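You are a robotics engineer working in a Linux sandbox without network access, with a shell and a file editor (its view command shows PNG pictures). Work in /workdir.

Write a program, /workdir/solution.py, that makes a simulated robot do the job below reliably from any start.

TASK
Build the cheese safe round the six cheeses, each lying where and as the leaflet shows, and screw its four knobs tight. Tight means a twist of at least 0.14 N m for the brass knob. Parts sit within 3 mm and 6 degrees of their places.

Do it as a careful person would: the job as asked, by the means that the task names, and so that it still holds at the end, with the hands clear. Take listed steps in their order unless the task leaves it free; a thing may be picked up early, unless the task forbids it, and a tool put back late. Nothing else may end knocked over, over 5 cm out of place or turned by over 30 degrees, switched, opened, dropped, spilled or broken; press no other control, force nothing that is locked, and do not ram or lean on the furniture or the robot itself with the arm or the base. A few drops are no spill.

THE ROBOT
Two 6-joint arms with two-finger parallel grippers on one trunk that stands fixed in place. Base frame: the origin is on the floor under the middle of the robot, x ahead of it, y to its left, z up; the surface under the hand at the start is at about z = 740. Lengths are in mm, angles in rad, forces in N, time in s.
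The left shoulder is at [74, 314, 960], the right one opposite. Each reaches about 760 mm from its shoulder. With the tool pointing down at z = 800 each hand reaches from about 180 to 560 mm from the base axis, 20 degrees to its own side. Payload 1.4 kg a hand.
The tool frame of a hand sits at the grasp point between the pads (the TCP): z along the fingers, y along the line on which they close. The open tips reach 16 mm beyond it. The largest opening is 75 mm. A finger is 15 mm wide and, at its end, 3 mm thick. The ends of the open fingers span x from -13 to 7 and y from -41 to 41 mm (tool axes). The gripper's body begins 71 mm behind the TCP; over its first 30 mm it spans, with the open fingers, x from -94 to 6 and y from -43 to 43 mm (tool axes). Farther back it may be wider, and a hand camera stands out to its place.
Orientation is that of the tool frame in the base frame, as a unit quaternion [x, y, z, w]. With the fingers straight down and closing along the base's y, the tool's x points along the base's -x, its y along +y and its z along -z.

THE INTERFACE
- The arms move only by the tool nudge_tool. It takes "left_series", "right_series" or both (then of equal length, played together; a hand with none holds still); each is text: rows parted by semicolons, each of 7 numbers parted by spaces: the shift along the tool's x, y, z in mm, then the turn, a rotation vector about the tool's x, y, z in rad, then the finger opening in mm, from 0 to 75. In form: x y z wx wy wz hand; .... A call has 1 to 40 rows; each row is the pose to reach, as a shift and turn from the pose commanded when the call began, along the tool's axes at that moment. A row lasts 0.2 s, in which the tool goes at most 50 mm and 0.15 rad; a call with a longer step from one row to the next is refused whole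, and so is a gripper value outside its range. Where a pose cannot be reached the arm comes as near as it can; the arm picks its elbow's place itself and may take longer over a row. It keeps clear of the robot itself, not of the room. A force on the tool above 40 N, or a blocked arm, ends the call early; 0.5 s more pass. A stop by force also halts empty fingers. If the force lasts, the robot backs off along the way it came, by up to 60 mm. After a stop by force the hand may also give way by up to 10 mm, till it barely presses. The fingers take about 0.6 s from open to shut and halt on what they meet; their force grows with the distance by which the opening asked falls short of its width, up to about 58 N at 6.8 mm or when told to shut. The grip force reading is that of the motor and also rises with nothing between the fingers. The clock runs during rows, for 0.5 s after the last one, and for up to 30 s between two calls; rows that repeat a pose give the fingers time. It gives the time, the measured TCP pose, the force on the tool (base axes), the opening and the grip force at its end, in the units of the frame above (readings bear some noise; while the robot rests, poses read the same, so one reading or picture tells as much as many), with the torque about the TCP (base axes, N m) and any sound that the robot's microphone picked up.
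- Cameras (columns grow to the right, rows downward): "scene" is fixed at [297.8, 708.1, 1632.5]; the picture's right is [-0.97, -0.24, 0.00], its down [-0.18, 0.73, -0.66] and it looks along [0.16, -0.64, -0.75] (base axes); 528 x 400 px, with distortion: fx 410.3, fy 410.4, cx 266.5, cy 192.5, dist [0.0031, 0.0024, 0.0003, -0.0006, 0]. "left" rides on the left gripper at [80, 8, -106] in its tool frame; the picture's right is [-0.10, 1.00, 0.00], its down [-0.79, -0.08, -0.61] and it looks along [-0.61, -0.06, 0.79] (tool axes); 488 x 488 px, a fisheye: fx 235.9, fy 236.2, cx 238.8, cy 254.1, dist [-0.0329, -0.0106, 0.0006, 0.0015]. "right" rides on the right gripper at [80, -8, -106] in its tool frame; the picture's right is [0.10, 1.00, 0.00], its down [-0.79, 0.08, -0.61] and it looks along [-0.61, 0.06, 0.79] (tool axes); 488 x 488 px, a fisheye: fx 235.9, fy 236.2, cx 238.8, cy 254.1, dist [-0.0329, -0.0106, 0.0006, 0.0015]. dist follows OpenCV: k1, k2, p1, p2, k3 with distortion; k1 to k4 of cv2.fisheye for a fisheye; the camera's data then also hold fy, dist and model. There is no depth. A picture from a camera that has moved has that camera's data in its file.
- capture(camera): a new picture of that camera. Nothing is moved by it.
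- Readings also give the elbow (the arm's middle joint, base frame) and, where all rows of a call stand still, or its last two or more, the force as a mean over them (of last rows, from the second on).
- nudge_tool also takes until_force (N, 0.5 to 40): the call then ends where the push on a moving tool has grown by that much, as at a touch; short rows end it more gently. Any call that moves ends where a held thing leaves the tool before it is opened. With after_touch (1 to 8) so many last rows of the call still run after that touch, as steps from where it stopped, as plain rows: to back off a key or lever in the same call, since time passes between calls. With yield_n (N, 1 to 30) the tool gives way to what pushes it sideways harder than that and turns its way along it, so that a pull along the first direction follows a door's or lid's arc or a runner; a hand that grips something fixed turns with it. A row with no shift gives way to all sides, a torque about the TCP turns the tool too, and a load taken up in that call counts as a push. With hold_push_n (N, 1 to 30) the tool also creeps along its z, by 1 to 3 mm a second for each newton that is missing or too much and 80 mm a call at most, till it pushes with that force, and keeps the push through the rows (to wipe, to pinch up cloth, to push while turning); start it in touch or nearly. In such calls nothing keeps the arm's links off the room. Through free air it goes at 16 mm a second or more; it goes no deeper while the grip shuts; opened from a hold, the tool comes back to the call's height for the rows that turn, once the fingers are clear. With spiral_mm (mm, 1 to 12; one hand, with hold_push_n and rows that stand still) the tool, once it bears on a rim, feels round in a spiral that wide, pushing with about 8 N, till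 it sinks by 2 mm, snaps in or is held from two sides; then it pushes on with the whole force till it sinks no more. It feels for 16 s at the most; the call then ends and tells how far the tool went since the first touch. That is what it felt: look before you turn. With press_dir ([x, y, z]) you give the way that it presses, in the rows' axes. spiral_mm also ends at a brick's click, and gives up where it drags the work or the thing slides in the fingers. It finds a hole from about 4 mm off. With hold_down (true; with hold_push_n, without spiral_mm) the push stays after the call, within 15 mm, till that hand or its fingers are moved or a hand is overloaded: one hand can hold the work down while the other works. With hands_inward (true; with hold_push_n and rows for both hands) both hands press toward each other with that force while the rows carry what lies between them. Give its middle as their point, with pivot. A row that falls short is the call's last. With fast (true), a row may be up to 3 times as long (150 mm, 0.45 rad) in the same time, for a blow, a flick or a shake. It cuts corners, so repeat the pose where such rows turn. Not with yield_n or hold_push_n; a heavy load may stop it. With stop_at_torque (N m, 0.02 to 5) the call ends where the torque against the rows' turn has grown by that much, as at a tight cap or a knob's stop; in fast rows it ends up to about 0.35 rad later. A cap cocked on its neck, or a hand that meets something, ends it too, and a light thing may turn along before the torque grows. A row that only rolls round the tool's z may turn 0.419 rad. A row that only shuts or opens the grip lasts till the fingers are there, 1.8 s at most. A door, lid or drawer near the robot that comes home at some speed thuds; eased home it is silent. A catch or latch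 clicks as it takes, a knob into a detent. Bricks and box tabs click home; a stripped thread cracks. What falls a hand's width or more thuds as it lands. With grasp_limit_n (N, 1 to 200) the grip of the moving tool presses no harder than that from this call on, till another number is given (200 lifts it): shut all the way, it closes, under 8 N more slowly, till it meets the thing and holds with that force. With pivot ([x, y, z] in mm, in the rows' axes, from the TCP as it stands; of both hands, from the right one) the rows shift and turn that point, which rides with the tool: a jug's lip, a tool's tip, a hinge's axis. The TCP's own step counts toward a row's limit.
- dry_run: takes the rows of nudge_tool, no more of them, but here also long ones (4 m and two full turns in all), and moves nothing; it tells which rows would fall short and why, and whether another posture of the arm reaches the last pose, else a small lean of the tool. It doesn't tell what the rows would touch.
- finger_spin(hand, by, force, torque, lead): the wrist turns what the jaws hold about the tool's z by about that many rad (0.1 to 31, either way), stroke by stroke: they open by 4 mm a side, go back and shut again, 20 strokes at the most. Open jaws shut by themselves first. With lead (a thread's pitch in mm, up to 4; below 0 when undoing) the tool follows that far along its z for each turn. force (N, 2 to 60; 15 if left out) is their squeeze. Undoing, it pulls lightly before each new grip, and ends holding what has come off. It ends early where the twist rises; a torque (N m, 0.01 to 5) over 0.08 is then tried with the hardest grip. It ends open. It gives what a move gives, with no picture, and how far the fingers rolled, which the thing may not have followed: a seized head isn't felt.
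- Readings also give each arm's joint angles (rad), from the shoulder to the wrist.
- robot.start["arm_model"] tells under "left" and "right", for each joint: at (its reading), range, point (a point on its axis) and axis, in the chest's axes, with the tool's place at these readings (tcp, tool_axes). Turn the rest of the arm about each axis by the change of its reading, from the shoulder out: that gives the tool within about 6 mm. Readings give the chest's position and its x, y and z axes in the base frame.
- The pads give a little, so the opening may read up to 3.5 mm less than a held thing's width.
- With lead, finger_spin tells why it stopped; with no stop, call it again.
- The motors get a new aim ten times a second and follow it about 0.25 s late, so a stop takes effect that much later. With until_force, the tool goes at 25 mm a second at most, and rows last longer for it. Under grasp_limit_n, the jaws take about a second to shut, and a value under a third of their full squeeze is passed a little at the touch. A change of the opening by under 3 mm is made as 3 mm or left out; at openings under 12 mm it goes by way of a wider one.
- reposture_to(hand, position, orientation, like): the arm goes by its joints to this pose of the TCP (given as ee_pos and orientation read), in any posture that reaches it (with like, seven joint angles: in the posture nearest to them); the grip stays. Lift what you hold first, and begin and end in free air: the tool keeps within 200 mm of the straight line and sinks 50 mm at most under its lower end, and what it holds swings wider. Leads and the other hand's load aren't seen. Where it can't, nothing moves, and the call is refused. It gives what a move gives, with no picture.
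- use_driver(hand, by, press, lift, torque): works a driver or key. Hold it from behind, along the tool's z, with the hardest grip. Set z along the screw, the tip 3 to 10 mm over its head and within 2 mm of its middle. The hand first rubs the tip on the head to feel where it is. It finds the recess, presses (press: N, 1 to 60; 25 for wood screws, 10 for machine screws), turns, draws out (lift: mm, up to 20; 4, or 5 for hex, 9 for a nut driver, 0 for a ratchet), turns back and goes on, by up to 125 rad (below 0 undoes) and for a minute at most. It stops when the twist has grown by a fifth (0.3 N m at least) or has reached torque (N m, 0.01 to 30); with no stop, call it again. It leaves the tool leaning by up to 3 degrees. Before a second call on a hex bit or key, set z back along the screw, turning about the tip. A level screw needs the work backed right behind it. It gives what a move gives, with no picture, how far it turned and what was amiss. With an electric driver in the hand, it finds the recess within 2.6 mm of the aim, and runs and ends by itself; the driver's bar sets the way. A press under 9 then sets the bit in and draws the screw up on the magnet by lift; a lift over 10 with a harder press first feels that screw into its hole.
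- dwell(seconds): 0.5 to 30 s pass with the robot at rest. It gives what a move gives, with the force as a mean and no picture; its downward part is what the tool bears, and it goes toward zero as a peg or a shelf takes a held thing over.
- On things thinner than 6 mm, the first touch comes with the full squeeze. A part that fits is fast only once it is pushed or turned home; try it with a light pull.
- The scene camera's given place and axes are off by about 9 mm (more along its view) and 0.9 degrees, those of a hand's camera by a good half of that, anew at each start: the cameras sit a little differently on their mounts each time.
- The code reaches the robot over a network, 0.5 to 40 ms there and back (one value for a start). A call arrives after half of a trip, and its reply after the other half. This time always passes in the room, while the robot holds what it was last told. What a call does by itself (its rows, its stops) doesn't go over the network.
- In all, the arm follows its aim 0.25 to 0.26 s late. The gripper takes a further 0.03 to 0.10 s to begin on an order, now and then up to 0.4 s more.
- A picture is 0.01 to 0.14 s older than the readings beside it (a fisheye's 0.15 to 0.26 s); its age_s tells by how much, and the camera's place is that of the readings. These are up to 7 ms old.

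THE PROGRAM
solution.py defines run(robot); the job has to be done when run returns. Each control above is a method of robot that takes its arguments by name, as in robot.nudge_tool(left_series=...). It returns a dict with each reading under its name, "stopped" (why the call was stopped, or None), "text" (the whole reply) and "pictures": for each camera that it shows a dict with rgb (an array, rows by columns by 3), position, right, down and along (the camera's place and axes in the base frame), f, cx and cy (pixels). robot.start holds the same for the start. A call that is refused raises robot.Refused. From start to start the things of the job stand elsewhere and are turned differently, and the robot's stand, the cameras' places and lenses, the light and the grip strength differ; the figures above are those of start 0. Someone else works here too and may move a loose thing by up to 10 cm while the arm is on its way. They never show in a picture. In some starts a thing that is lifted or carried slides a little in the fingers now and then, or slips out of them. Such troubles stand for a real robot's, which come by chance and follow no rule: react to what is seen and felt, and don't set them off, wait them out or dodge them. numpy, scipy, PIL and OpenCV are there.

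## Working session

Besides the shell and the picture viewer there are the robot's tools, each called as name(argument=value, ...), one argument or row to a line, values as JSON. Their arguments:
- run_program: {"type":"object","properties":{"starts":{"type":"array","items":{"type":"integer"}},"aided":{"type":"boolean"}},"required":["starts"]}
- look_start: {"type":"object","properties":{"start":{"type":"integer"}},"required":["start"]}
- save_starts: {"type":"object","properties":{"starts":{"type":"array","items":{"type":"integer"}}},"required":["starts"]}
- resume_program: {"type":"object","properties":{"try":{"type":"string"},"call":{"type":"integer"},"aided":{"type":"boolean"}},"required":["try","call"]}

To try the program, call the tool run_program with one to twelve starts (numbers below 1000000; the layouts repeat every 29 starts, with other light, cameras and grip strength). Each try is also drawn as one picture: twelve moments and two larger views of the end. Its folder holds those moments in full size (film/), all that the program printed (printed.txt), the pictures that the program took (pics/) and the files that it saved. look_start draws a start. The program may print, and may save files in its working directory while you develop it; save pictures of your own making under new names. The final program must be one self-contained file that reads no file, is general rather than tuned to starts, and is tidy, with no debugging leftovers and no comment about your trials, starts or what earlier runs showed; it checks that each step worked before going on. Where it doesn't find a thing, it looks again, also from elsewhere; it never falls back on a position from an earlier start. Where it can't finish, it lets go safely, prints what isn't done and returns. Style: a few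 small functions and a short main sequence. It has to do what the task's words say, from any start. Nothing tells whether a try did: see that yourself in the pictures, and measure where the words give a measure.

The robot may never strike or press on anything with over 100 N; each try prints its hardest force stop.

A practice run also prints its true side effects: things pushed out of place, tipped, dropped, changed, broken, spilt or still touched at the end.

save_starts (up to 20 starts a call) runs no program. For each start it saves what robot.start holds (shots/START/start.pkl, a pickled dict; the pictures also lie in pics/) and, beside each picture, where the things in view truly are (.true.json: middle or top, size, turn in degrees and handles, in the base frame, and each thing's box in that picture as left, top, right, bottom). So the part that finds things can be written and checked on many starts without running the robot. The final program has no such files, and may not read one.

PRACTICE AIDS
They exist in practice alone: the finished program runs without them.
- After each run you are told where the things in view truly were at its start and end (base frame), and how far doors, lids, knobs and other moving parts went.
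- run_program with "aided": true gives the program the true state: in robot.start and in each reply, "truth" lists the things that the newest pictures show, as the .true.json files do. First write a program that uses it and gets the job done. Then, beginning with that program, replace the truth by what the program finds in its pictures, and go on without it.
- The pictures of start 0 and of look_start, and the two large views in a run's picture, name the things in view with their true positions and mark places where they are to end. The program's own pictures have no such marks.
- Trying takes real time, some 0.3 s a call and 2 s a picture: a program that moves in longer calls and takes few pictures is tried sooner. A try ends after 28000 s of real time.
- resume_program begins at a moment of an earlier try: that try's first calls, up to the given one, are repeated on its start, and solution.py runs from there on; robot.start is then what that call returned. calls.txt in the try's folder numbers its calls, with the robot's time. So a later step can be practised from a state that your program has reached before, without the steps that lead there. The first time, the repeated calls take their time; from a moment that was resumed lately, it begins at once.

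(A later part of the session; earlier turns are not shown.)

run_program(
  starts=[1012,1013,1014,1015,1016,1017,1018,1019,1020,1021,1022,1023],
)

```text
start 1012: the program ran to its end; ended at 2277 s after 1202 calls; force stops 0; side effects: none; picture: runs/058_start1012/film.png
truly, at the start (base frame, mm): marble base middle [559.0, -53.0, 752.0], turned 6.0 degrees; grooved post middle [400.0, 369.0, 820.0], turned 83.0 degrees; grooved post middle [394.0, 320.0, 820.0], turned 83.0 degrees; grooved post middle [388.0, 270.0, 820.0], turned 83.0 degrees; grooved post middle [382.0, 220.0, 820.0], turned 83.0 degrees; short gauze panel middle [496.0, 271.0, 800.0], turned -107.0 degrees; short gauze panel middle [532.0, 261.0, 800.0], turned -107.0 degrees; long gauze panel middle [568.0, 250.0, 800.0], turned -107.0 degrees; long gauze panel middle [605.0, 239.0, 800.0], turned -107.0 degrees; slatted shelf middle [381.0, -467.0, 768.0], turned -83.0 degrees; wooden roof middle [561.0, -374.0, 758.0], turned -92.0 degrees; round white cheese middle [306.0, 240.0, 757.0], turned 177.0 degrees; pyramid cheese middle [367.0, 29.0, 759.0], turned 12.0 degrees; round yellow cheese middle [306.0, -76.0, 753.0], turned 0.0 degrees; heart cheese middle [312.0, -312.0, 752.0], turned -143.0 degrees; log cheese middle [292.0, 319.0, 754.0], turned -153.0 degrees
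truly, at the end (base frame, mm): marble base middle [391.0, -10.0, 752.0], turned 5.0 degrees; grooved post middle [299.0, -94.0, 823.0], turned 2.0 degrees; grooved post middle [285.0, 55.0, 822.0], turned -88.0 degrees; grooved post middle [497.0, -75.0, 823.0], turned 92.0 degrees; short gauze panel middle [491.0, 0.0, 818.0], turned 96.0 degrees; short gauze panel middle [292.0, -19.0, 818.0], turned 96.0 degrees; long gauze panel middle [398.0, -85.0, 818.0], turned -174.0 degrees; slatted shelf middle [390.0, -10.0, 792.0], turned 6.0 degrees; wooden roof middle [390.0, -10.0, 892.0], turned 6.0 degrees; round white cheese middle [339.0, -15.0, 781.0], turned -88.0 degrees; pyramid cheese middle [391.0, -10.0, 783.0], turned 5.0 degrees; round yellow cheese middle [442.0, -5.0, 777.0], turned 158.0 degrees; brass knob middle [285.0, 55.0, 895.0], turned 162.0 degrees; brass knob middle [299.0, -94.0, 895.0], turned 114.0 degrees; brass knob middle [497.0, -75.0, 895.0], turned -104.0 degrees; brass knob middle [484.0, 74.0, 895.0], turned 125.0 degrees
Trouble: the knob is not where it should be
The base stopped short: stopped in row 5 (right hand): the held thing left the tool; the commanded pose is now the measured one
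Trouble: a corner of the panel has missed its groove
Trouble: a corner of the panel has missed its groove
A knob is tight: it bears 0.31 N m.
A knob is tight: it bears 0.30 N m.
A knob is tight: it bears 0.33 N m.
A knob is tight: it bears 0.27 N m.
The safe is built and its knobs are tight.

start 1013: the program ran to its end; ended at 2051 s after 1080 calls; force stops 0; side effects: none; picture: runs/058_start1013/film.png
truly, at the start (base frame, mm): marble base middle [506.0, -176.0, 752.0], turned 178.0 degrees; grooved post middle [433.0, 289.0, 820.0], turned 69.0 degrees; grooved post middle [415.0, 242.0, 820.0], turned 69.0 degrees; grooved post middle [397.0, 195.0, 820.0], turned 69.0 degrees; grooved post middle [379.0, 149.0, 820.0], turned 69.0 degrees; short gauze panel middle [521.0, 69.0, 800.0], turned -87.0 degrees; short gauze panel middle [559.0, 71.0, 800.0], turned -87.0 degrees; long gauze panel middle [596.0, 73.0, 800.0], turned -87.0 degrees; long gauze panel middle [634.0, 75.0, 800.0], turned -87.0 degrees; slatted shelf middle [313.0, -531.0, 768.0], turned -91.0 degrees; wooden roof middle [510.0, -484.0, 758.0], turned -94.0 degrees; round white cheese middle [441.0, -24.0, 757.0], turned -153.0 degrees; pyramid cheese middle [317.0, -264.0, 759.0], turned 143.0 degrees; round yellow cheese middle [249.0, -350.0, 753.0], turned -37.0 degrees; heart cheese middle [342.0, -362.0, 752.0], turned -85.0 degrees; log cheese middle [340.0, 60.0, 754.0], turned -95.0 degrees
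truly, at the end (base frame, mm): marble base middle [392.0, -99.0, 752.0], turned 121.0 degrees; grooved post middle [276.0, -52.0, 822.0], turned -62.0 degrees; grooved post middle [508.0, -145.0, 822.0], turned 118.0 degrees; grooved post middle [380.0, -223.0, 822.0], turned 28.0 degrees; short gauze panel middle [444.0, -184.0, 818.0], turned -148.0 degrees; long gauze panel middle [457.0, -60.0, 818.0], turned -59.0 degrees; long gauze panel middle [328.0, -137.0, 818.0], turned -58.0 degrees; slatted shelf middle [393.0, -99.0, 792.0], turned -59.0 degrees; wooden roof middle [391.0, -99.0, 892.0], turned -59.0 degrees; pyramid cheese middle [392.0, -100.0, 783.0], turned 121.0 degrees; round yellow cheese middle [419.0, -143.0, 777.0], turned -34.0 degrees; brass knob middle [276.0, -52.0, 895.0], turned 163.0 degrees; brass knob middle [380.0, -223.0, 895.0], turned -97.0 degrees; brass knob middle [508.0, -145.0, 895.0], turned -145.0 degrees; brass knob middle [405.0, 26.0, 895.0], turned 69.0 degrees; post holder middle [406.0, 219.0, 751.0], turned -111.0 degrees
A knob is tight: it bears 0.33 N m.
A knob is tight: it bears 0.32 N m.
A knob is tight: it bears 0.26 N m.
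A knob is tight: it bears 0.36 N m.
The safe is built and its knobs are tight.

start 1014: the program ran to its end; ended at 2363 s after 1167 calls; force stops 0; side effects: none; picture: runs/058_start1014/film.png
truly, at the start (base frame, mm): marble base middle [622.0, -30.0, 752.0], turned -95.0 degrees; grooved post middle [486.0, 379.0, 820.0], turned 93.0 degrees; grooved post middle [489.0, 330.0, 820.0], turned 93.0 degrees; grooved post middle [491.0, 280.0, 820.0], turned 93.0 degrees; grooved post middle [494.0, 230.0, 820.0], turned 93.0 degrees; short gauze panel middle [626.0, 283.0, 800.0], turned -116.0 degrees; short gauze panel middle [660.0, 266.0, 800.0], turned -116.0 degrees; long gauze panel middle [695.0, 249.0, 800.0], turned -116.0 degrees; long gauze panel middle [729.0, 233.0, 800.0], turned -116.0 degrees; slatted shelf middle [439.0, -441.0, 768.0], turned -93.0 degrees; wooden roof middle [621.0, -397.0, 758.0], turned 87.0 degrees; round white cheese middle [456.0, -155.0, 757.0], turned 102.0 degrees; pyramid cheese middle [545.0, -208.0, 759.0], turned -16.0 degrees; round yellow cheese middle [448.0, -20.0, 753.0], turned 5.0 degrees; heart cheese middle [475.0, -295.0, 752.0], turned 19.0 degrees; log cheese middle [469.0, 146.0, 754.0], turned -6.0 degrees
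truly, at the end (base frame, mm): marble base middle [439.0, -4.0, 752.0], turned -90.0 degrees; grooved post middle [364.0, -104.0, 822.0], turned -4.0 degrees; grooved post middle [514.0, -105.0, 822.0], turned 86.0 degrees; grooved post middle [365.0, 96.0, 822.0], turned -94.0 degrees; short gauze panel middle [439.0, -104.0, 818.0], turned 180.0 degrees; long gauze panel middle [364.0, -3.0, 818.0], turned 90.0 degrees; long gauze panel middle [515.0, -5.0, 818.0], turned 90.0 degrees; slatted shelf middle [439.0, -3.0, 792.0], turned 90.0 degrees; wooden roof middle [440.0, -3.0, 892.0], turned 90.0 degrees; round white cheese middle [439.0, -56.0, 781.0], turned 160.0 degrees; heart cheese middle [438.0, -55.0, 832.0], turned 90.0 degrees; brass knob middle [514.0, -105.0, 895.0], turned -117.0 degrees; brass knob middle [365.0, 96.0, 895.0], turned -121.0 degrees; brass knob middle [515.0, 96.0, 895.0], turned -42.0 degrees; post holder middle [490.0, 305.0, 751.0], turned -87.0 degrees
Trouble: something is in the way of the left hand
Trouble: stopped in row 7 (left hand): the held thing left the tool; the commanded pose is now the measured one
Trouble: the log is not where it should be
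Trouble: stopped in row 6 (right hand): the held thing left the tool; the commanded pose is now the measured one
Trouble: stopped in row 7 (left hand): the held thing left the tool; the commanded pose is now the measured one
A knob is tight: it bears 0.35 N m.
A knob is tight: it bears 0.30 N m.
A knob is tight: it bears 0.35 N m.
A knob is tight: it bears 0.28 N m.
The safe is built and its knobs are tight.

start 1015: the program ran to its end; ended at 2234 s after 1200 calls; force stops 0; side effects: none; picture: runs/058_start1015/film.png
truly, at the start (base frame, mm): marble base middle [688.0, 15.0, 752.0], turned 176.0 degrees; grooved post middle [494.0, 318.0, 820.0], turned 89.0 degrees; grooved post middle [493.0, 268.0, 820.0], turned 89.0 degrees; grooved post middle [492.0, 218.0, 820.0], turned 89.0 degrees; grooved post middle [492.0, 168.0, 820.0], turned 89.0 degrees; short gauze panel middle [573.0, 240.0, 800.0], turned -90.0 degrees; short gauze panel middle [611.0, 240.0, 800.0], turned -90.0 degrees; long gauze panel middle [649.0, 240.0, 800.0], turned -90.0 degrees; long gauze panel middle [687.0, 240.0, 800.0], turned -90.0 degrees; slatted shelf middle [450.0, -453.0, 768.0], turned -79.0 degrees; wooden roof middle [652.0, -372.0, 758.0], turned -86.0 degrees; round white cheese middle [382.0, 12.0, 757.0], turned 42.0 degrees; pyramid cheese middle [488.0, -164.0, 759.0], turned -23.0 degrees; round yellow cheese middle [667.0, -190.0, 753.0], turned 17.0 degrees; heart cheese middle [461.0, -298.0, 752.0], turned -179.0 degrees; log cheese middle [486.0, -50.0, 754.0], turned 41.0 degrees
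truly, at the end (base frame, mm): marble base middle [452.0, -26.0, 752.0], turned -95.0 degrees; grooved post middle [386.0, 80.0, 822.0], turned -98.0 degrees; grooved post middle [535.0, 67.0, 822.0], turned 171.0 degrees; grooved post middle [517.0, -132.0, 822.0], turned 82.0 degrees; grooved post middle [368.0, -119.0, 822.0], turned -9.0 degrees; short gauze panel middle [442.0, -126.0, 818.0], turned -5.0 degrees; short gauze panel middle [461.0, 74.0, 818.0], turned -5.0 degrees; long gauze panel middle [377.0, -19.0, 818.0], turned -95.0 degrees; long gauze panel middle [526.0, -32.0, 818.0], turned 85.0 degrees; slatted shelf middle [451.0, -26.0, 792.0], turned 85.0 degrees; wooden roof middle [452.0, -26.0, 892.0], turned -96.0 degrees; round white cheese middle [447.0, -78.0, 781.0], turned 97.0 degrees; pyramid cheese middle [449.0, -26.0, 783.0], turned -5.0 degrees; round yellow cheese middle [455.0, 25.0, 777.0], turned 96.0 degrees; heart cheese middle [446.0, -77.0, 832.0], turned 85.0 degrees; brass knob middle [535.0, 67.0, 895.0], turned 141.0 degrees
A knob is tight: it bears 0.32 N m.
A knob is tight: it bears 0.29 N m.
A knob is tight: it bears 0.35 N m.
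A knob is tight: it bears 0.35 N m.
The safe is built and its knobs are tight.

start 1016: the program ran to its end; ended at 2273 s after 1213 calls; force stops 0; side effects: none; picture: runs/058_start1016/film.png
truly, at the start (base frame, mm): marble base middle [575.0, -81.0, 752.0], turned -179.0 degrees; grooved post middle [405.0, 282.0, 820.0], turned 105.0 degrees; grooved post middle [419.0, 234.0, 820.0], turned 105.0 degrees; grooved post middle [432.0, 186.0, 820.0], turned 105.0 degrees; grooved post middle [445.0, 138.0, 820.0], turned 105.0 degrees; short gauze panel middle [591.0, 199.0, 800.0], turned -93.0 degrees; short gauze panel middle [629.0, 197.0, 800.0], turned -93.0 degrees; long gauze panel middle [667.0, 195.0, 800.0], turned -93.0 degrees; long gauze panel middle [705.0, 193.0, 800.0], turned -93.0 degrees; slatted shelf middle [356.0, -467.0, 768.0], turned 93.0 degrees; wooden roof middle [540.0, -345.0, 758.0], turned -96.0 degrees; round white cheese middle [384.0, -103.0, 757.0], turned 70.0 degrees; pyramid cheese middle [285.0, -211.0, 759.0], turned 158.0 degrees; round yellow cheese middle [272.0, -326.0, 753.0], turned 0.0 degrees; heart cheese middle [394.0, -295.0, 752.0], turned 76.0 degrees; log cheese middle [393.0, -206.0, 754.0], turned 165.0 degrees
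truly, at the end (base frame, mm): marble base middle [379.0, -60.0, 752.0], turned -179.0 degrees; grooved post middle [277.0, 13.0, 822.0], turned -92.0 degrees; grooved post middle [280.0, -137.0, 822.0], turned -3.0 degrees; grooved post middle [480.0, -134.0, 822.0], turned 88.0 degrees; short gauze panel middle [279.0, -62.0, 818.0], turned -89.0 degrees; short gauze panel middle [479.0, -59.0, 818.0], turned -88.0 degrees; long gauze panel middle [377.0, 14.0, 818.0], turned 1.0 degrees; long gauze panel middle [380.0, -136.0, 818.0], turned 1.0 degrees; slatted shelf middle [379.0, -60.0, 792.0], turned -179.0 degrees; wooden roof middle [378.0, -62.0, 892.0], turned 1.0 degrees; round white cheese middle [326.0, -61.0, 781.0], turned 134.0 degrees; pyramid cheese middle [378.0, -60.0, 783.0], turned 91.0 degrees; round yellow cheese middle [430.0, -59.0, 777.0], turned -55.0 degrees; heart cheese middle [327.0, -61.0, 832.0], turned 1.0 degrees; log cheese middle [379.0, -62.0, 834.0], turned -178.0 degrees; brass knob middle [277.0, 13.0, 895.0], turned -177.0 degrees
Trouble: the knob is not where it should be
Trouble: stopped in row 5 (left hand): the held thing left the tool; the commanded pose is now the measured one
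A knob is tight: it bears 0.28 N m.
A knob is tight: it bears 0.27 N m.
A knob is tight: it bears 0.27 N m.
A knob is tight: it bears 0.23 N m.
The safe is built and its knobs are tight.

start 1017: the program ran to its end; ended at 1466 s after 592 calls; force stops 0; side effects: none; picture: runs/058_start1017/film.png
truly, at the start (base frame, mm): marble base middle [487.0, -132.0, 752.0], turned -86.0 degrees; grooved post middle [359.0, 326.0, 820.0], turned 80.0 degrees; grooved post middle [351.0, 277.0, 820.0], turned 80.0 degrees; grooved post middle [342.0, 228.0, 820.0], turned 80.0 degrees; grooved post middle [333.0, 179.0, 820.0], turned 80.0 degrees; short gauze panel middle [456.0, 126.0, 800.0], turned -73.0 degrees; short gauze panel middle [492.0, 137.0, 800.0], turned -73.0 degrees; long gauze panel middle [529.0, 148.0, 800.0], turned -73.0 degrees; long gauze panel middle [565.0, 159.0, 800.0], turned -73.0 degrees; slatted shelf middle [302.0, -459.0, 768.0], turned -94.0 degrees; wooden roof middle [490.0, -430.0, 758.0], turned -88.0 degrees; round white cheese middle [309.0, 16.0, 757.0], turned -102.0 degrees; pyramid cheese middle [335.0, -152.0, 759.0], turned -4.0 degrees; round yellow cheese middle [291.0, -65.0, 753.0], turned 67.0 degrees; heart cheese middle [336.0, -297.0, 752.0], turned 168.0 degrees; log cheese middle [241.0, 391.0, 754.0], turned -128.0 degrees
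truly, at the end (base frame, mm): marble base middle [354.0, -114.0, 752.0], turned -75.0 degrees; grooved post middle [359.0, 326.0, 820.0], turned 80.0 degrees; grooved post middle [351.0, 277.0, 820.0], turned 80.0 degrees; grooved post middle [342.0, 228.0, 820.0], turned 80.0 degrees; grooved post middle [333.0, 179.0, 820.0], turned 80.0 degrees; short gauze panel middle [456.0, 126.0, 800.0], turned -73.0 degrees; short gauze panel middle [492.0, 137.0, 800.0], turned -73.0 degrees; long gauze panel middle [529.0, 148.0, 800.0], turned -73.0 degrees; long gauze panel middle [565.0, 159.0, 800.0], turned -73.0 degrees; slatted shelf middle [354.0, -113.0, 792.0], turned 106.0 degrees; wooden roof middle [490.0, -430.0, 758.0], turned -88.0 degrees; round white cheese middle [369.0, -164.0, 781.0], turned -86.0 degrees; pyramid cheese middle [355.0, -115.0, 783.0], turned -74.0 degrees; round yellow cheese middle [341.0, -63.0, 777.0], turned -179.0 degrees; heart cheese middle [368.0, -163.0, 832.0], turned 106.0 degrees; log cheese middle [241.0, 391.0, 754.0], turned -128.0 degrees
Trouble: stopped in row 8 (right hand): the held thing left the tool; the commanded pose is now the measured one
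Trouble: the log is out of reach
Trouble: the log is out of reach
Trouble: the log is out of reach
Trouble: the log is out of reach
Trouble: the log is out of reach
Trouble: the log is out of reach
Trouble: the log is out of reach
Trouble: the log is out of reach
Trouble: the log is out of reach
Trouble: the log is out of reach
Trouble: the log is out of reach
Trouble: the log is out of reach
Trouble: the log is out of reach
Trouble: the log is out of reach
Trouble: the log is out of reach
Trouble: the log is out of reach
Trouble: the log is out of reach
Trouble: the log is out of reach
Trouble: the log is out of reach
Trouble: the log is out of reach
Trouble: the log is out of reach
Trouble: the log is out of reach
Trouble: the log is out of reach
Trouble: the log is out of reach
Trouble: the log is out of reach
Trouble: the log is out of reach
Trouble: the log is out of reach
Trouble: the log is out of reach
Trouble: the log is out of reach
Trouble: the log is out of reach
Trouble: the log is out of reach
Trouble: the log is out of reach
Trouble: the log is out of reach
Trouble: the log is out of reach
Trouble: the log is out of reach
Trouble: the log is out of reach
Trouble: the log is out of reach
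Trouble: the log is out of reach
Trouble: the log is out of reach
Trouble: the log is out of reach
Trouble: the log is out of reach
Trouble: the log is out of reach
Trouble: the log is out of reach
Trouble: the log is out of reach
Trouble: the log is out of reach
Trouble: the log is out of reach
Trouble: the log is out of reach
Trouble: the log is out of reach
Trouble: the log is out of reach
Trouble: the log is out of reach
Trouble: the log is out of reach
Trouble: the log is out of reach
Trouble: the log is out of reach
Trouble: the log is out of reach
Trouble: the log is out of reach
Not done: some part won't sit in its place. Parts not in place: ['log', 'square', 'post', 'post', 'post', 'post', 'short', 'short', 'long', 'long', 'roof', 'knob', 'knob', 'knob', 'knob']. Knobs not tight: 4.

start 1018: the program ran to its end; ended at 2178 s after 1143 calls; force stops 0; side effects: none; picture: runs/058_start1018/film.png
truly, at the start (base frame, mm): marble base middle [638.0, -130.0, 752.0], turned -96.0 degrees; grooved post middle [490.0, 291.0, 820.0], turned 93.0 degrees; grooved post middle [493.0, 241.0, 820.0], turned 93.0 degrees; grooved post middle [496.0, 191.0, 820.0], turned 93.0 degrees; grooved post middle [499.0, 141.0, 820.0], turned 93.0 degrees; short gauze panel middle [604.0, 169.0, 800.0], turned -106.0 degrees; short gauze panel middle [641.0, 158.0, 800.0], turned -106.0 degrees; long gauze panel middle [677.0, 148.0, 800.0], turned -106.0 degrees; long gauze panel middle [714.0, 138.0, 800.0], turned -106.0 degrees; slatted shelf middle [381.0, -524.0, 768.0], turned -94.0 degrees; wooden roof middle [558.0, -453.0, 758.0], turned -89.0 degrees; round white cheese middle [473.0, -145.0, 757.0], turned -133.0 degrees; pyramid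 cheese middle [415.0, -353.0, 759.0], turned -98.0 degrees; round yellow cheese middle [373.0, -46.0, 753.0], turned 14.0 degrees; heart cheese middle [344.0, -380.0, 752.0], turned 5.0 degrees; log cheese middle [341.0, 325.0, 754.0], turned -20.0 degrees
truly, at the end (base frame, mm): marble base middle [384.0, -43.0, 752.0], turned -90.0 degrees; grooved post middle [460.0, -142.0, 822.0], turned 89.0 degrees; grooved post middle [309.0, 57.0, 822.0], turned -93.0 degrees; grooved post middle [310.0, -143.0, 822.0], turned -3.0 degrees; grooved post middle [459.0, 58.0, 822.0], turned 177.0 degrees; short gauze panel middle [385.0, -142.0, 818.0], turned 1.0 degrees; short gauze panel middle [384.0, 57.0, 818.0], turned 1.0 degrees; long gauze panel middle [459.0, -42.0, 818.0], turned -89.0 degrees; long gauze panel middle [309.0, -43.0, 818.0], turned -89.0 degrees; slatted shelf middle [384.0, -42.0, 792.0], turned 91.0 degrees; wooden roof middle [383.0, -42.0, 892.0], turned -89.0 degrees; round white cheese middle [386.0, -96.0, 781.0], turned -76.0 degrees; round yellow cheese middle [384.0, 9.0, 777.0], turned -16.0 degrees; heart cheese middle [384.0, -95.0, 832.0], turned 90.0 degrees; square cheese middle [383.0, 10.0, 832.0], turned -90.0 degrees; brass knob middle [459.0, 58.0, 895.0], turned 88.0 degrees
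The base stopped short: a pose was out of reach
A knob is tight: it bears 0.24 N m.
A knob is tight: it bears 0.28 N m.
A knob is tight: it bears 0.28 N m.
A knob is tight: it bears 0.24 N m.
The safe is built and its knobs are tight.

start 1019: the program ran to its end; ended at 2030 s after 1045 calls; force stops 0; side effects: none; picture: runs/058_start1019/film.png
truly, at the start (base frame, mm): marble base middle [536.0, -66.0, 752.0], turned -101.0 degrees; grooved post middle [314.0, 281.0, 820.0], turned 94.0 degrees; grooved post middle [317.0, 231.0, 820.0], turned 94.0 degrees; grooved post middle [321.0, 181.0, 820.0], turned 94.0 degrees; grooved post middle [324.0, 131.0, 820.0], turned 94.0 degrees; short gauze panel middle [428.0, 208.0, 800.0], turned -88.0 degrees; short gauze panel middle [466.0, 209.0, 800.0], turned -88.0 degrees; long gauze panel middle [504.0, 210.0, 800.0], turned -88.0 degrees; long gauze panel middle [541.0, 212.0, 800.0], turned -88.0 degrees; slatted shelf middle [270.0, -498.0, 768.0], turned -85.0 degrees; wooden roof middle [469.0, -410.0, 758.0], turned 102.0 degrees; round white cheese middle [226.0, -122.0, 757.0], turned 34.0 degrees; pyramid cheese middle [303.0, -183.0, 759.0], turned -97.0 degrees; round yellow cheese middle [232.0, -304.0, 753.0], turned -138.0 degrees; heart cheese middle [230.0, 47.0, 752.0], turned 86.0 degrees; log cheese middle [448.0, 419.0, 754.0], turned -39.0 degrees
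truly, at the end (base frame, mm): marble base middle [343.0, -79.0, 752.0], turned -91.0 degrees; grooved post middle [270.0, 22.0, 822.0], turned -94.0 degrees; grooved post middle [417.0, -181.0, 822.0], turned 85.0 degrees; grooved post middle [267.0, -178.0, 822.0], turned -5.0 degrees; short gauze panel middle [342.0, -179.0, 818.0], turned 180.0 degrees; short gauze panel middle [345.0, 21.0, 818.0], turned -1.0 degrees; long gauze panel middle [269.0, -78.0, 818.0], turned -90.0 degrees; long gauze panel middle [419.0, -80.0, 818.0], turned -91.0 degrees; slatted shelf middle [344.0, -78.0, 792.0], turned 89.0 degrees; wooden roof middle [344.0, -80.0, 892.0], turned 89.0 degrees; round white cheese middle [343.0, -132.0, 781.0], turned -112.0 degrees; pyramid cheese middle [343.0, -81.0, 783.0], turned -91.0 degrees; heart cheese middle [342.0, -132.0, 832.0], turned 89.0 degrees; brass knob middle [267.0, -178.0, 895.0], turned -7.0 degrees; brass knob middle [270.0, 22.0, 895.0], turned -84.0 degrees; brass knob middle [417.0, -181.0, 895.0], turned 95.0 degrees
A knob is tight: it bears 0.35 N m.
A knob is tight: it bears 0.27 N m.
A knob is tight: it bears 0.30 N m.
A knob is tight: it bears 0.32 N m.
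The safe is built and its knobs are tight.

start 1020: the program ran to its end; ended at 2101 s after 1124 calls; force stops 0; side effects: none; picture: runs/058_start1020/film.png
truly, at the start (base frame, mm): marble base middle [611.0, 11.0, 752.0], turned -173.0 degrees; grooved post middle [327.0, 410.0, 820.0], turned 92.0 degrees; grooved post middle [329.0, 360.0, 820.0], turned 92.0 degrees; grooved post middle [331.0, 310.0, 820.0], turned 92.0 degrees; grooved post middle [333.0, 260.0, 820.0], turned 92.0 degrees; short gauze panel middle [550.0, 313.0, 800.0], turned -94.0 degrees; short gauze panel middle [588.0, 311.0, 800.0], turned -94.0 degrees; long gauze panel middle [626.0, 309.0, 800.0], turned -94.0 degrees; long gauze panel middle [664.0, 306.0, 800.0], turned -94.0 degrees; slatted shelf middle [328.0, -374.0, 768.0], turned -92.0 degrees; wooden roof middle [522.0, -396.0, 758.0], turned -98.0 degrees; round white cheese middle [293.0, 51.0, 757.0], turned -46.0 degrees; pyramid cheese middle [362.0, -236.0, 759.0], turned -39.0 degrees; round yellow cheese middle [552.0, -198.0, 753.0], turned -53.0 degrees; heart cheese middle [442.0, -185.0, 752.0], turned 78.0 degrees; log cheese middle [313.0, -53.0, 754.0], turned 52.0 degrees
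truly, at the end (base frame, mm): marble base middle [371.0, 30.0, 752.0], turned 179.0 degrees; grooved post middle [270.0, -43.0, 823.0], turned -2.0 degrees; grooved post middle [272.0, 107.0, 822.0], turned -95.0 degrees; grooved post middle [469.0, -47.0, 823.0], turned 86.0 degrees; short gauze panel middle [271.0, 32.0, 818.0], turned 90.0 degrees; long gauze panel middle [369.0, -45.0, 818.0], turned 179.0 degrees; slatted shelf middle [370.0, 30.0, 792.0], turned -1.0 degrees; wooden roof middle [371.0, 30.0, 892.0], turned -1.0 degrees; round white cheese middle [318.0, 31.0, 781.0], turned -160.0 degrees; pyramid cheese middle [371.0, 29.0, 783.0], turned -1.0 degrees; round yellow cheese middle [421.0, 29.0, 777.0], turned -53.0 degrees; brass knob middle [272.0, 107.0, 895.0], turned -154.0 degrees; brass knob middle [270.0, -43.0, 895.0], turned 112.0 degrees; brass knob middle [469.0, -47.0, 895.0], turned -129.0 degrees; post holder middle [330.0, 335.0, 751.0], turned -88.0 degrees; panel holder middle [576.0, 325.0, 750.0], turned -112.0 degrees
Trouble: the roof is not where it should be
A knob is tight: it bears 0.38 N m.
A knob is tight: it bears 0.35 N m.
A knob is tight: it bears 0.35 N m.
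A knob is tight: it bears 0.36 N m.
The safe is built and its knobs are tight.

start 1021: the program ran to its end; ended at 2261 s after 1230 calls; force stops 0; side effects: none; picture: runs/058_start1021/film.png
truly, at the start (base frame, mm): marble base middle [652.0, -94.0, 752.0], turned -169.0 degrees; grooved post middle [444.0, 314.0, 820.0], turned 90.0 degrees; grooved post middle [443.0, 264.0, 820.0], turned 90.0 degrees; grooved post middle [443.0, 214.0, 820.0], turned 90.0 degrees; grooved post middle [443.0, 164.0, 820.0], turned 90.0 degrees; short gauze panel middle [587.0, 205.0, 800.0], turned -102.0 degrees; short gauze panel middle [624.0, 197.0, 800.0], turned -102.0 degrees; long gauze panel middle [661.0, 189.0, 800.0], turned -102.0 degrees; long gauze panel middle [699.0, 181.0, 800.0], turned -102.0 degrees; slatted shelf middle [400.0, -484.0, 768.0], turned 77.0 degrees; wooden roof middle [606.0, -394.0, 758.0], turned -89.0 degrees; round white cheese middle [307.0, 208.0, 757.0], turned 67.0 degrees; pyramid cheese middle [343.0, -303.0, 759.0], turned 43.0 degrees; round yellow cheese middle [453.0, -327.0, 753.0], turned -179.0 degrees; heart cheese middle [468.0, -213.0, 752.0], turned 175.0 degrees; log cheese middle [378.0, -166.0, 754.0], turned -158.0 degrees
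truly, at the end (base frame, mm): marble base middle [456.0, -70.0, 752.0], turned -111.0 degrees; grooved post middle [349.0, -135.0, 823.0], turned -25.0 degrees; grooved post middle [422.0, 51.0, 823.0], turned -115.0 degrees; grooved post middle [562.0, -4.0, 823.0], turned 156.0 degrees; grooved post middle [489.0, -190.0, 823.0], turned 65.0 degrees; short gauze panel middle [419.0, -163.0, 818.0], turned -21.0 degrees; short gauze panel middle [492.0, 23.0, 818.0], turned -21.0 degrees; long gauze panel middle [525.0, -97.0, 818.0], turned -111.0 degrees; slatted shelf middle [455.0, -69.0, 792.0], turned -111.0 degrees; wooden roof middle [455.0, -71.0, 892.0], turned -111.0 degrees; round white cheese middle [437.0, -118.0, 781.0], turned 14.0 degrees; pyramid cheese middle [455.0, -71.0, 783.0], turned 159.0 degrees; round yellow cheese middle [473.0, -22.0, 777.0], turned -53.0 degrees; heart cheese middle [436.0, -117.0, 832.0], turned 69.0 degrees; square cheese middle [475.0, -21.0, 832.0], turned -21.0 degrees; brass knob middle [422.0, 51.0, 895.0], turned -109.0 degrees
The panel rack stopped short: stopped in row 6 (left hand): the held thing left the tool; the commanded pose is now the measured one
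A knob is tight: it bears 0.39 N m.
A knob is tight: it bears 0.42 N m.
A knob is tight: it bears 0.26 N m.
A knob is tight: it bears 0.33 N m.
The safe is built and its knobs are tight.

start 1022: the program ran to its end; ended at 2658 s after 1348 calls; force stops 0; side effects: none; picture: runs/058_start1022/film.png
truly, at the start (base frame, mm): marble base middle [636.0, -79.0, 752.0], turned 167.0 degrees; grooved post middle [413.0, 292.0, 820.0], turned 96.0 degrees; grooved post middle [418.0, 243.0, 820.0], turned 96.0 degrees; grooved post middle [423.0, 193.0, 820.0], turned 96.0 degrees; grooved post middle [428.0, 143.0, 820.0], turned 96.0 degrees; short gauze panel middle [647.0, 159.0, 800.0], turned -73.0 degrees; short gauze panel middle [683.0, 170.0, 800.0], turned -73.0 degrees; long gauze panel middle [720.0, 182.0, 800.0], turned -73.0 degrees; long gauze panel middle [756.0, 193.0, 800.0], turned -73.0 degrees; slatted shelf middle [397.0, -473.0, 768.0], turned -77.0 degrees; wooden roof middle [595.0, -425.0, 758.0], turned -94.0 degrees; round white cheese middle [336.0, 207.0, 757.0], turned -56.0 degrees; pyramid cheese middle [443.0, -190.0, 759.0], turned -162.0 degrees; round yellow cheese middle [297.0, -139.0, 753.0], turned 31.0 degrees; heart cheese middle [335.0, -230.0, 752.0], turned 165.0 degrees; log cheese middle [424.0, 56.0, 754.0], turned -133.0 degrees
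truly, at the end (base frame, mm): marble base middle [411.0, -39.0, 752.0], turned -179.0 degrees; grooved post middle [310.0, 35.0, 823.0], turned -92.0 degrees; grooved post middle [312.0, -114.0, 822.0], turned 1.0 degrees; grooved post middle [510.0, 38.0, 822.0], turned 178.0 degrees; grooved post middle [512.0, -112.0, 822.0], turned 87.0 degrees; short gauze panel middle [311.0, -40.0, 818.0], turned -89.0 degrees; short gauze panel middle [511.0, -37.0, 818.0], turned -89.0 degrees; long gauze panel middle [410.0, 36.0, 818.0], turned 1.0 degrees; long gauze panel middle [412.0, -113.0, 818.0], turned 1.0 degrees; slatted shelf middle [409.0, -39.0, 792.0], turned 1.0 degrees; wooden roof middle [411.0, -38.0, 892.0], turned 1.0 degrees; round white cheese middle [461.0, -39.0, 781.0], turned 31.0 degrees; pyramid cheese middle [409.0, -38.0, 783.0], turned -179.0 degrees; round yellow cheese middle [357.0, -39.0, 777.0], turned 28.0 degrees; heart cheese middle [462.0, -39.0, 832.0], turned -179.0 degrees; log cheese middle [410.0, -37.0, 834.0], turned -179.0 degrees
Trouble: the heart is not where it should be
Trouble: stopped in row 4 (right hand): the held thing left the tool; the commanded pose is now the measured one
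Trouble: the long sticks on its way down
Trouble: stopped in row 17 (left hand): the held thing left the tool; the commanded pose is now the measured one
Trouble: stopped in row 6 (right hand): the held thing left the tool; the commanded pose is now the measured one
A knob is tight: it bears 0.37 N m.
A knob is tight: it bears 0.35 N m.
A knob is tight: it bears 0.23 N m.
A knob is tight: it bears 0.37 N m.
The safe is built and its knobs are tight.

start 1023: the program ran to its end; ended at 2209 s after 1164 calls; force stops 0; side effects: none; picture: runs/058_start1023/film.png
truly, at the start (base frame, mm): marble base middle [489.0, -76.0, 752.0], turned -89.0 degrees; grooved post middle [318.0, 302.0, 820.0], turned 99.0 degrees; grooved post middle [326.0, 252.0, 820.0], turned 99.0 degrees; grooved post middle [334.0, 203.0, 820.0], turned 99.0 degrees; grooved post middle [342.0, 154.0, 820.0], turned 99.0 degrees; short gauze panel middle [448.0, 201.0, 800.0], turned -103.0 degrees; short gauze panel middle [485.0, 192.0, 800.0], turned -103.0 degrees; long gauze panel middle [522.0, 184.0, 800.0], turned -103.0 degrees; long gauze panel middle [559.0, 175.0, 800.0], turned -103.0 degrees; slatted shelf middle [271.0, -467.0, 768.0], turned -82.0 degrees; wooden roof middle [465.0, -390.0, 758.0], turned -81.0 degrees; round white cheese middle [236.0, -65.0, 757.0], turned 138.0 degrees; pyramid cheese middle [346.0, -184.0, 759.0], turned -124.0 degrees; round yellow cheese middle [264.0, -206.0, 753.0], turned -42.0 degrees; heart cheese middle [233.0, -318.0, 752.0], turned -71.0 degrees; log cheese middle [268.0, 57.0, 754.0], turned -128.0 degrees
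truly, at the end (base frame, mm): marble base middle [345.0, -80.0, 752.0], turned -89.0 degrees; grooved post middle [269.0, 19.0, 822.0], turned -93.0 degrees; grooved post middle [272.0, -181.0, 823.0], turned -3.0 degrees; grooved post middle [421.0, -179.0, 823.0], turned 87.0 degrees; short gauze panel middle [346.0, -180.0, 818.0], turned -179.0 degrees; long gauze panel middle [270.0, -82.0, 818.0], turned -89.0 degrees; long gauze panel middle [421.0, -79.0, 818.0], turned -89.0 degrees; slatted shelf middle [347.0, -81.0, 792.0], turned 91.0 degrees; wooden roof middle [346.0, -81.0, 892.0], turned -89.0 degrees; round white cheese middle [346.0, -132.0, 781.0], turned 102.0 degrees; pyramid cheese middle [345.0, -81.0, 783.0], turned -90.0 degrees; heart cheese middle [346.0, -134.0, 832.0], turned 90.0 degrees; brass knob middle [269.0, 19.0, 895.0], turned 113.0 degrees; brass knob middle [272.0, -181.0, 895.0], turned -15.0 degrees; brass knob middle [421.0, -179.0, 895.0], turned -131.0 degrees; brass knob middle [419.0, 21.0, 895.0], turned -15.0 degrees
Trouble: the white is not where it should be
A knob is tight: it bears 0.35 N m.
A knob is tight: it bears 0.29 N m.
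A knob is tight: it bears 0.27 N m.
A knob is tight: it bears 0.30 N m.
The safe is built and its knobs are tight.
```

View /workdir/runs/058_start1017/film.png

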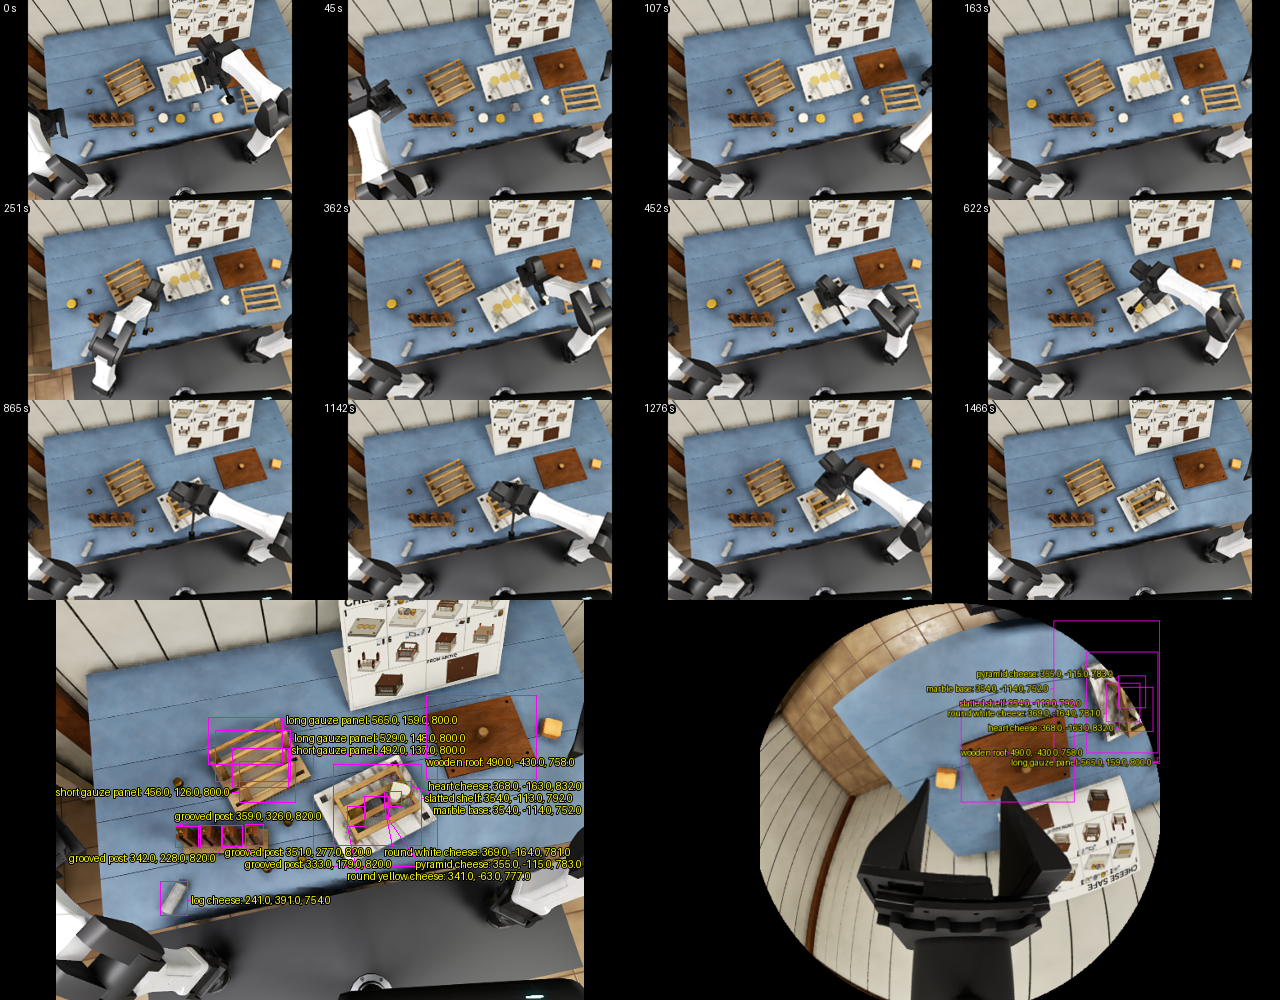

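```bash
cd /workdir; ls -d runs/*_start2 runs/*_start118 runs/*_start147 runs/*_start205 | tr '\n' ' '; sed -n '/^def survey/,/^def view/p;/^def hover/,/^def raise_edge/p;/^def pick/,/^def holding/p;/^def recover/,$p' src/g_job.py | grep -v "^$"; grep -n "out of reach" src/[a-h]*.py | cut -c1-150
```

```text
runs/004_start2 runs/005_start2 runs/020_start2 runs/043_start2 runs/044_start2 runs/049_start2 runs/052_start2 runs/053_start147 runs/056_start205 def survey(job):
    """Photographs the table with both hands, calibrates them on the base, and finds the things."""
    sweep(job.left, parking(job.left))
    right, left = list(overview(job.right)), list(overview(job.left))
    calibrate(job, right)
    calibrate(job, left)
    for picture in right:
        best_fit(picture.recall(), [job.base], 8)
    passes = (0.5, "roof", "shelf"), (0.5, "post rack"), (0.5, "panel rack"), (0.62, *SMALL), (0.55, *SMALL)
    for least, *kinds in passes:
        find([t for t in job.missing() if t.kind in kinds], right + left, least)
    job.map_room(Overhead(right + left).table_top(job.on_table()))
    job.site = job.base.pose()
    job.catch_up()
    note("MISSING", [t.kind for t in job.missing()])
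def view(job, spot, count, far, variety=2):
def hover(job, arm, thing, grasp):
    """Brings the open fingers over a thing, and takes a close look at it."""
    root = thing if thing.parent in (None, job.base) else thing.parent
    arm.opening = grasp.width + 2 * FINGER_GAP
    for _ in range(3):
        before = thing.pose()
        job.go(arm, retreat(arm, before @ grasp.pick, max(35, thing.top() - (before @ grasp.pick)[2, 3] + 32)))
        root.loosen(lying(2, 2))
        if thing.kind in PANELS:
            thing.loosen(spread(1.5, 0.3, 0, 2, 0, 0))
        picture = arm.look()
        match = match_up(picture, thing, *[t for t in root.with_riders() if t is not thing], *arm.parts)
        snap(picture, root.with_riders() + arm.parts)
        glance(job, picture)
        if match < 0.36:
            give_up_on(min(root, thing, key=lambda t: t.losses))
        if thing.kind == "post" and thing.losses and thing.tilt() < UPRIGHT and (k := grooves_turn(picture, thing)):
            thing.put(thing.parent, thing.local() @ flat(0, 0, 0, k * np.pi / 2), lying(1, 1.5))
            raise Trouble("a post's grooves face another way than it seemed")
        note("  moved", brief(inv(before) @ thing.pose()))
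        if gap(before @ grasp.pick, thing.pose() @ grasp.pick)[0] < 7:
            break
def raise_edge(job, arm, panel, grasp):
def pick(job, move, thing):
    """Takes a thing up, and looks how it lies in the hand."""
    if move.arm is None:
        raise Trouble("the %s is out of reach" % thing.kind)
    arm, racked = move.arm, thing.parent is job.rack
    note("PICK", thing.kind, move.cost, arm.hand, "tilt", np.arcsin(-(thing.pose() @ move.grasp.pick)[2, 0]) / DEG, "w", move.grasp.width, brief(thing.pose())[:2], thing.tilt() / DEG, "->", brief(move.goal), np.arccos(move.goal[2, 2] * .99999) / DEG, np.arcsin(-(move.goal @ move.grasp.pick)[2, 0]) / DEG)
    job.make_way(arm)
    hover(job, arm, thing, move.grasp)
    take_hold(job, arm, thing, move.grasp)
    low, lifted = arm.pose(), shifted(arm.pose(), LIFT.get(thing.kind, 8) * EZ)
    arm.line(lifted, 6)
    arm.line(retreat(arm, lifted, 25))
    if racked and observe(arm, *job.rack.with_riders()) < 0.45 and not arm.has_dropped():
        arm.line(low, 6)
        arm.held, arm.blocked = None, arm.blocked + [low]
        thing.put(job.rack, inv(job.rack.pose()) @ thing.trail[0], spread(3, 0.5, 0.5, 1, 0.2, 0.3))
        raise Trouble("the rack came up with the panel")
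    observe(arm, thing)
    note("  in hand", job.belief.mean[thing.index] / spread(1, 1, 1, 1, 1, 1), "lag", arm.lag(), arm.width, arm.reply[arm.hand + "_grip_force"])
    return arm
def holding(arm, goal, height=0.0):
def recover(job):
    """Finds what is lost, frees the hands, and sets what has fallen upright on the table."""
    for _ in range(16):
        if job.missing():
            search(job, job.missing())
        elif job.left.held or job.right.held:
            put_down(job, job.left if job.left.held else job.right)
        elif job.fallen():
            thing = job.fallen()[0]
            if thing.kind in PANELS and (move := plan_drag(job, thing)).arm:
                drag(job, thing, move)
            else:
                make_room(job, thing)
                set_aside(job, thing, goals_of(job, thing.kind))
        else:
            return
    raise Hopeless("a fallen part can't be set upright")
def report(job, trouble):
    """Tells of a trouble, after which all that stands on the base has to be checked again."""
    print("Trouble:", trouble)
    job.unchecked.update(job.things)
def persist(job, step, *args):
    """Carries out a step; after a trouble, puts things right and tries anew."""
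    for attempt in range(8):
        try:
            for arm in job.arms if attempt else ():
                draw_back(job, arm)
            recover(job)
            return step(job, *args)
        except (Trouble, job.left.robot.Refused) as trouble:
            note("TROUBLE", trouble)
            report(job, trouble)
    raise Hopeless("a step failed time and again")
src/e_motion.py:29:        stopped = reply["stopped"] or ("out of reach" in reply["text"] and "a pose was out of reach")
src/g_job.py:429:        raise Trouble("the %s is out of reach" % thing.kind)
src/h_main.py:140:        raise Trouble("the base is out of reach")
src/h_main.py:515:        raise Trouble("a knob is out of reach")ls: cannot access 'runs/*_start118': No such file or directory
```

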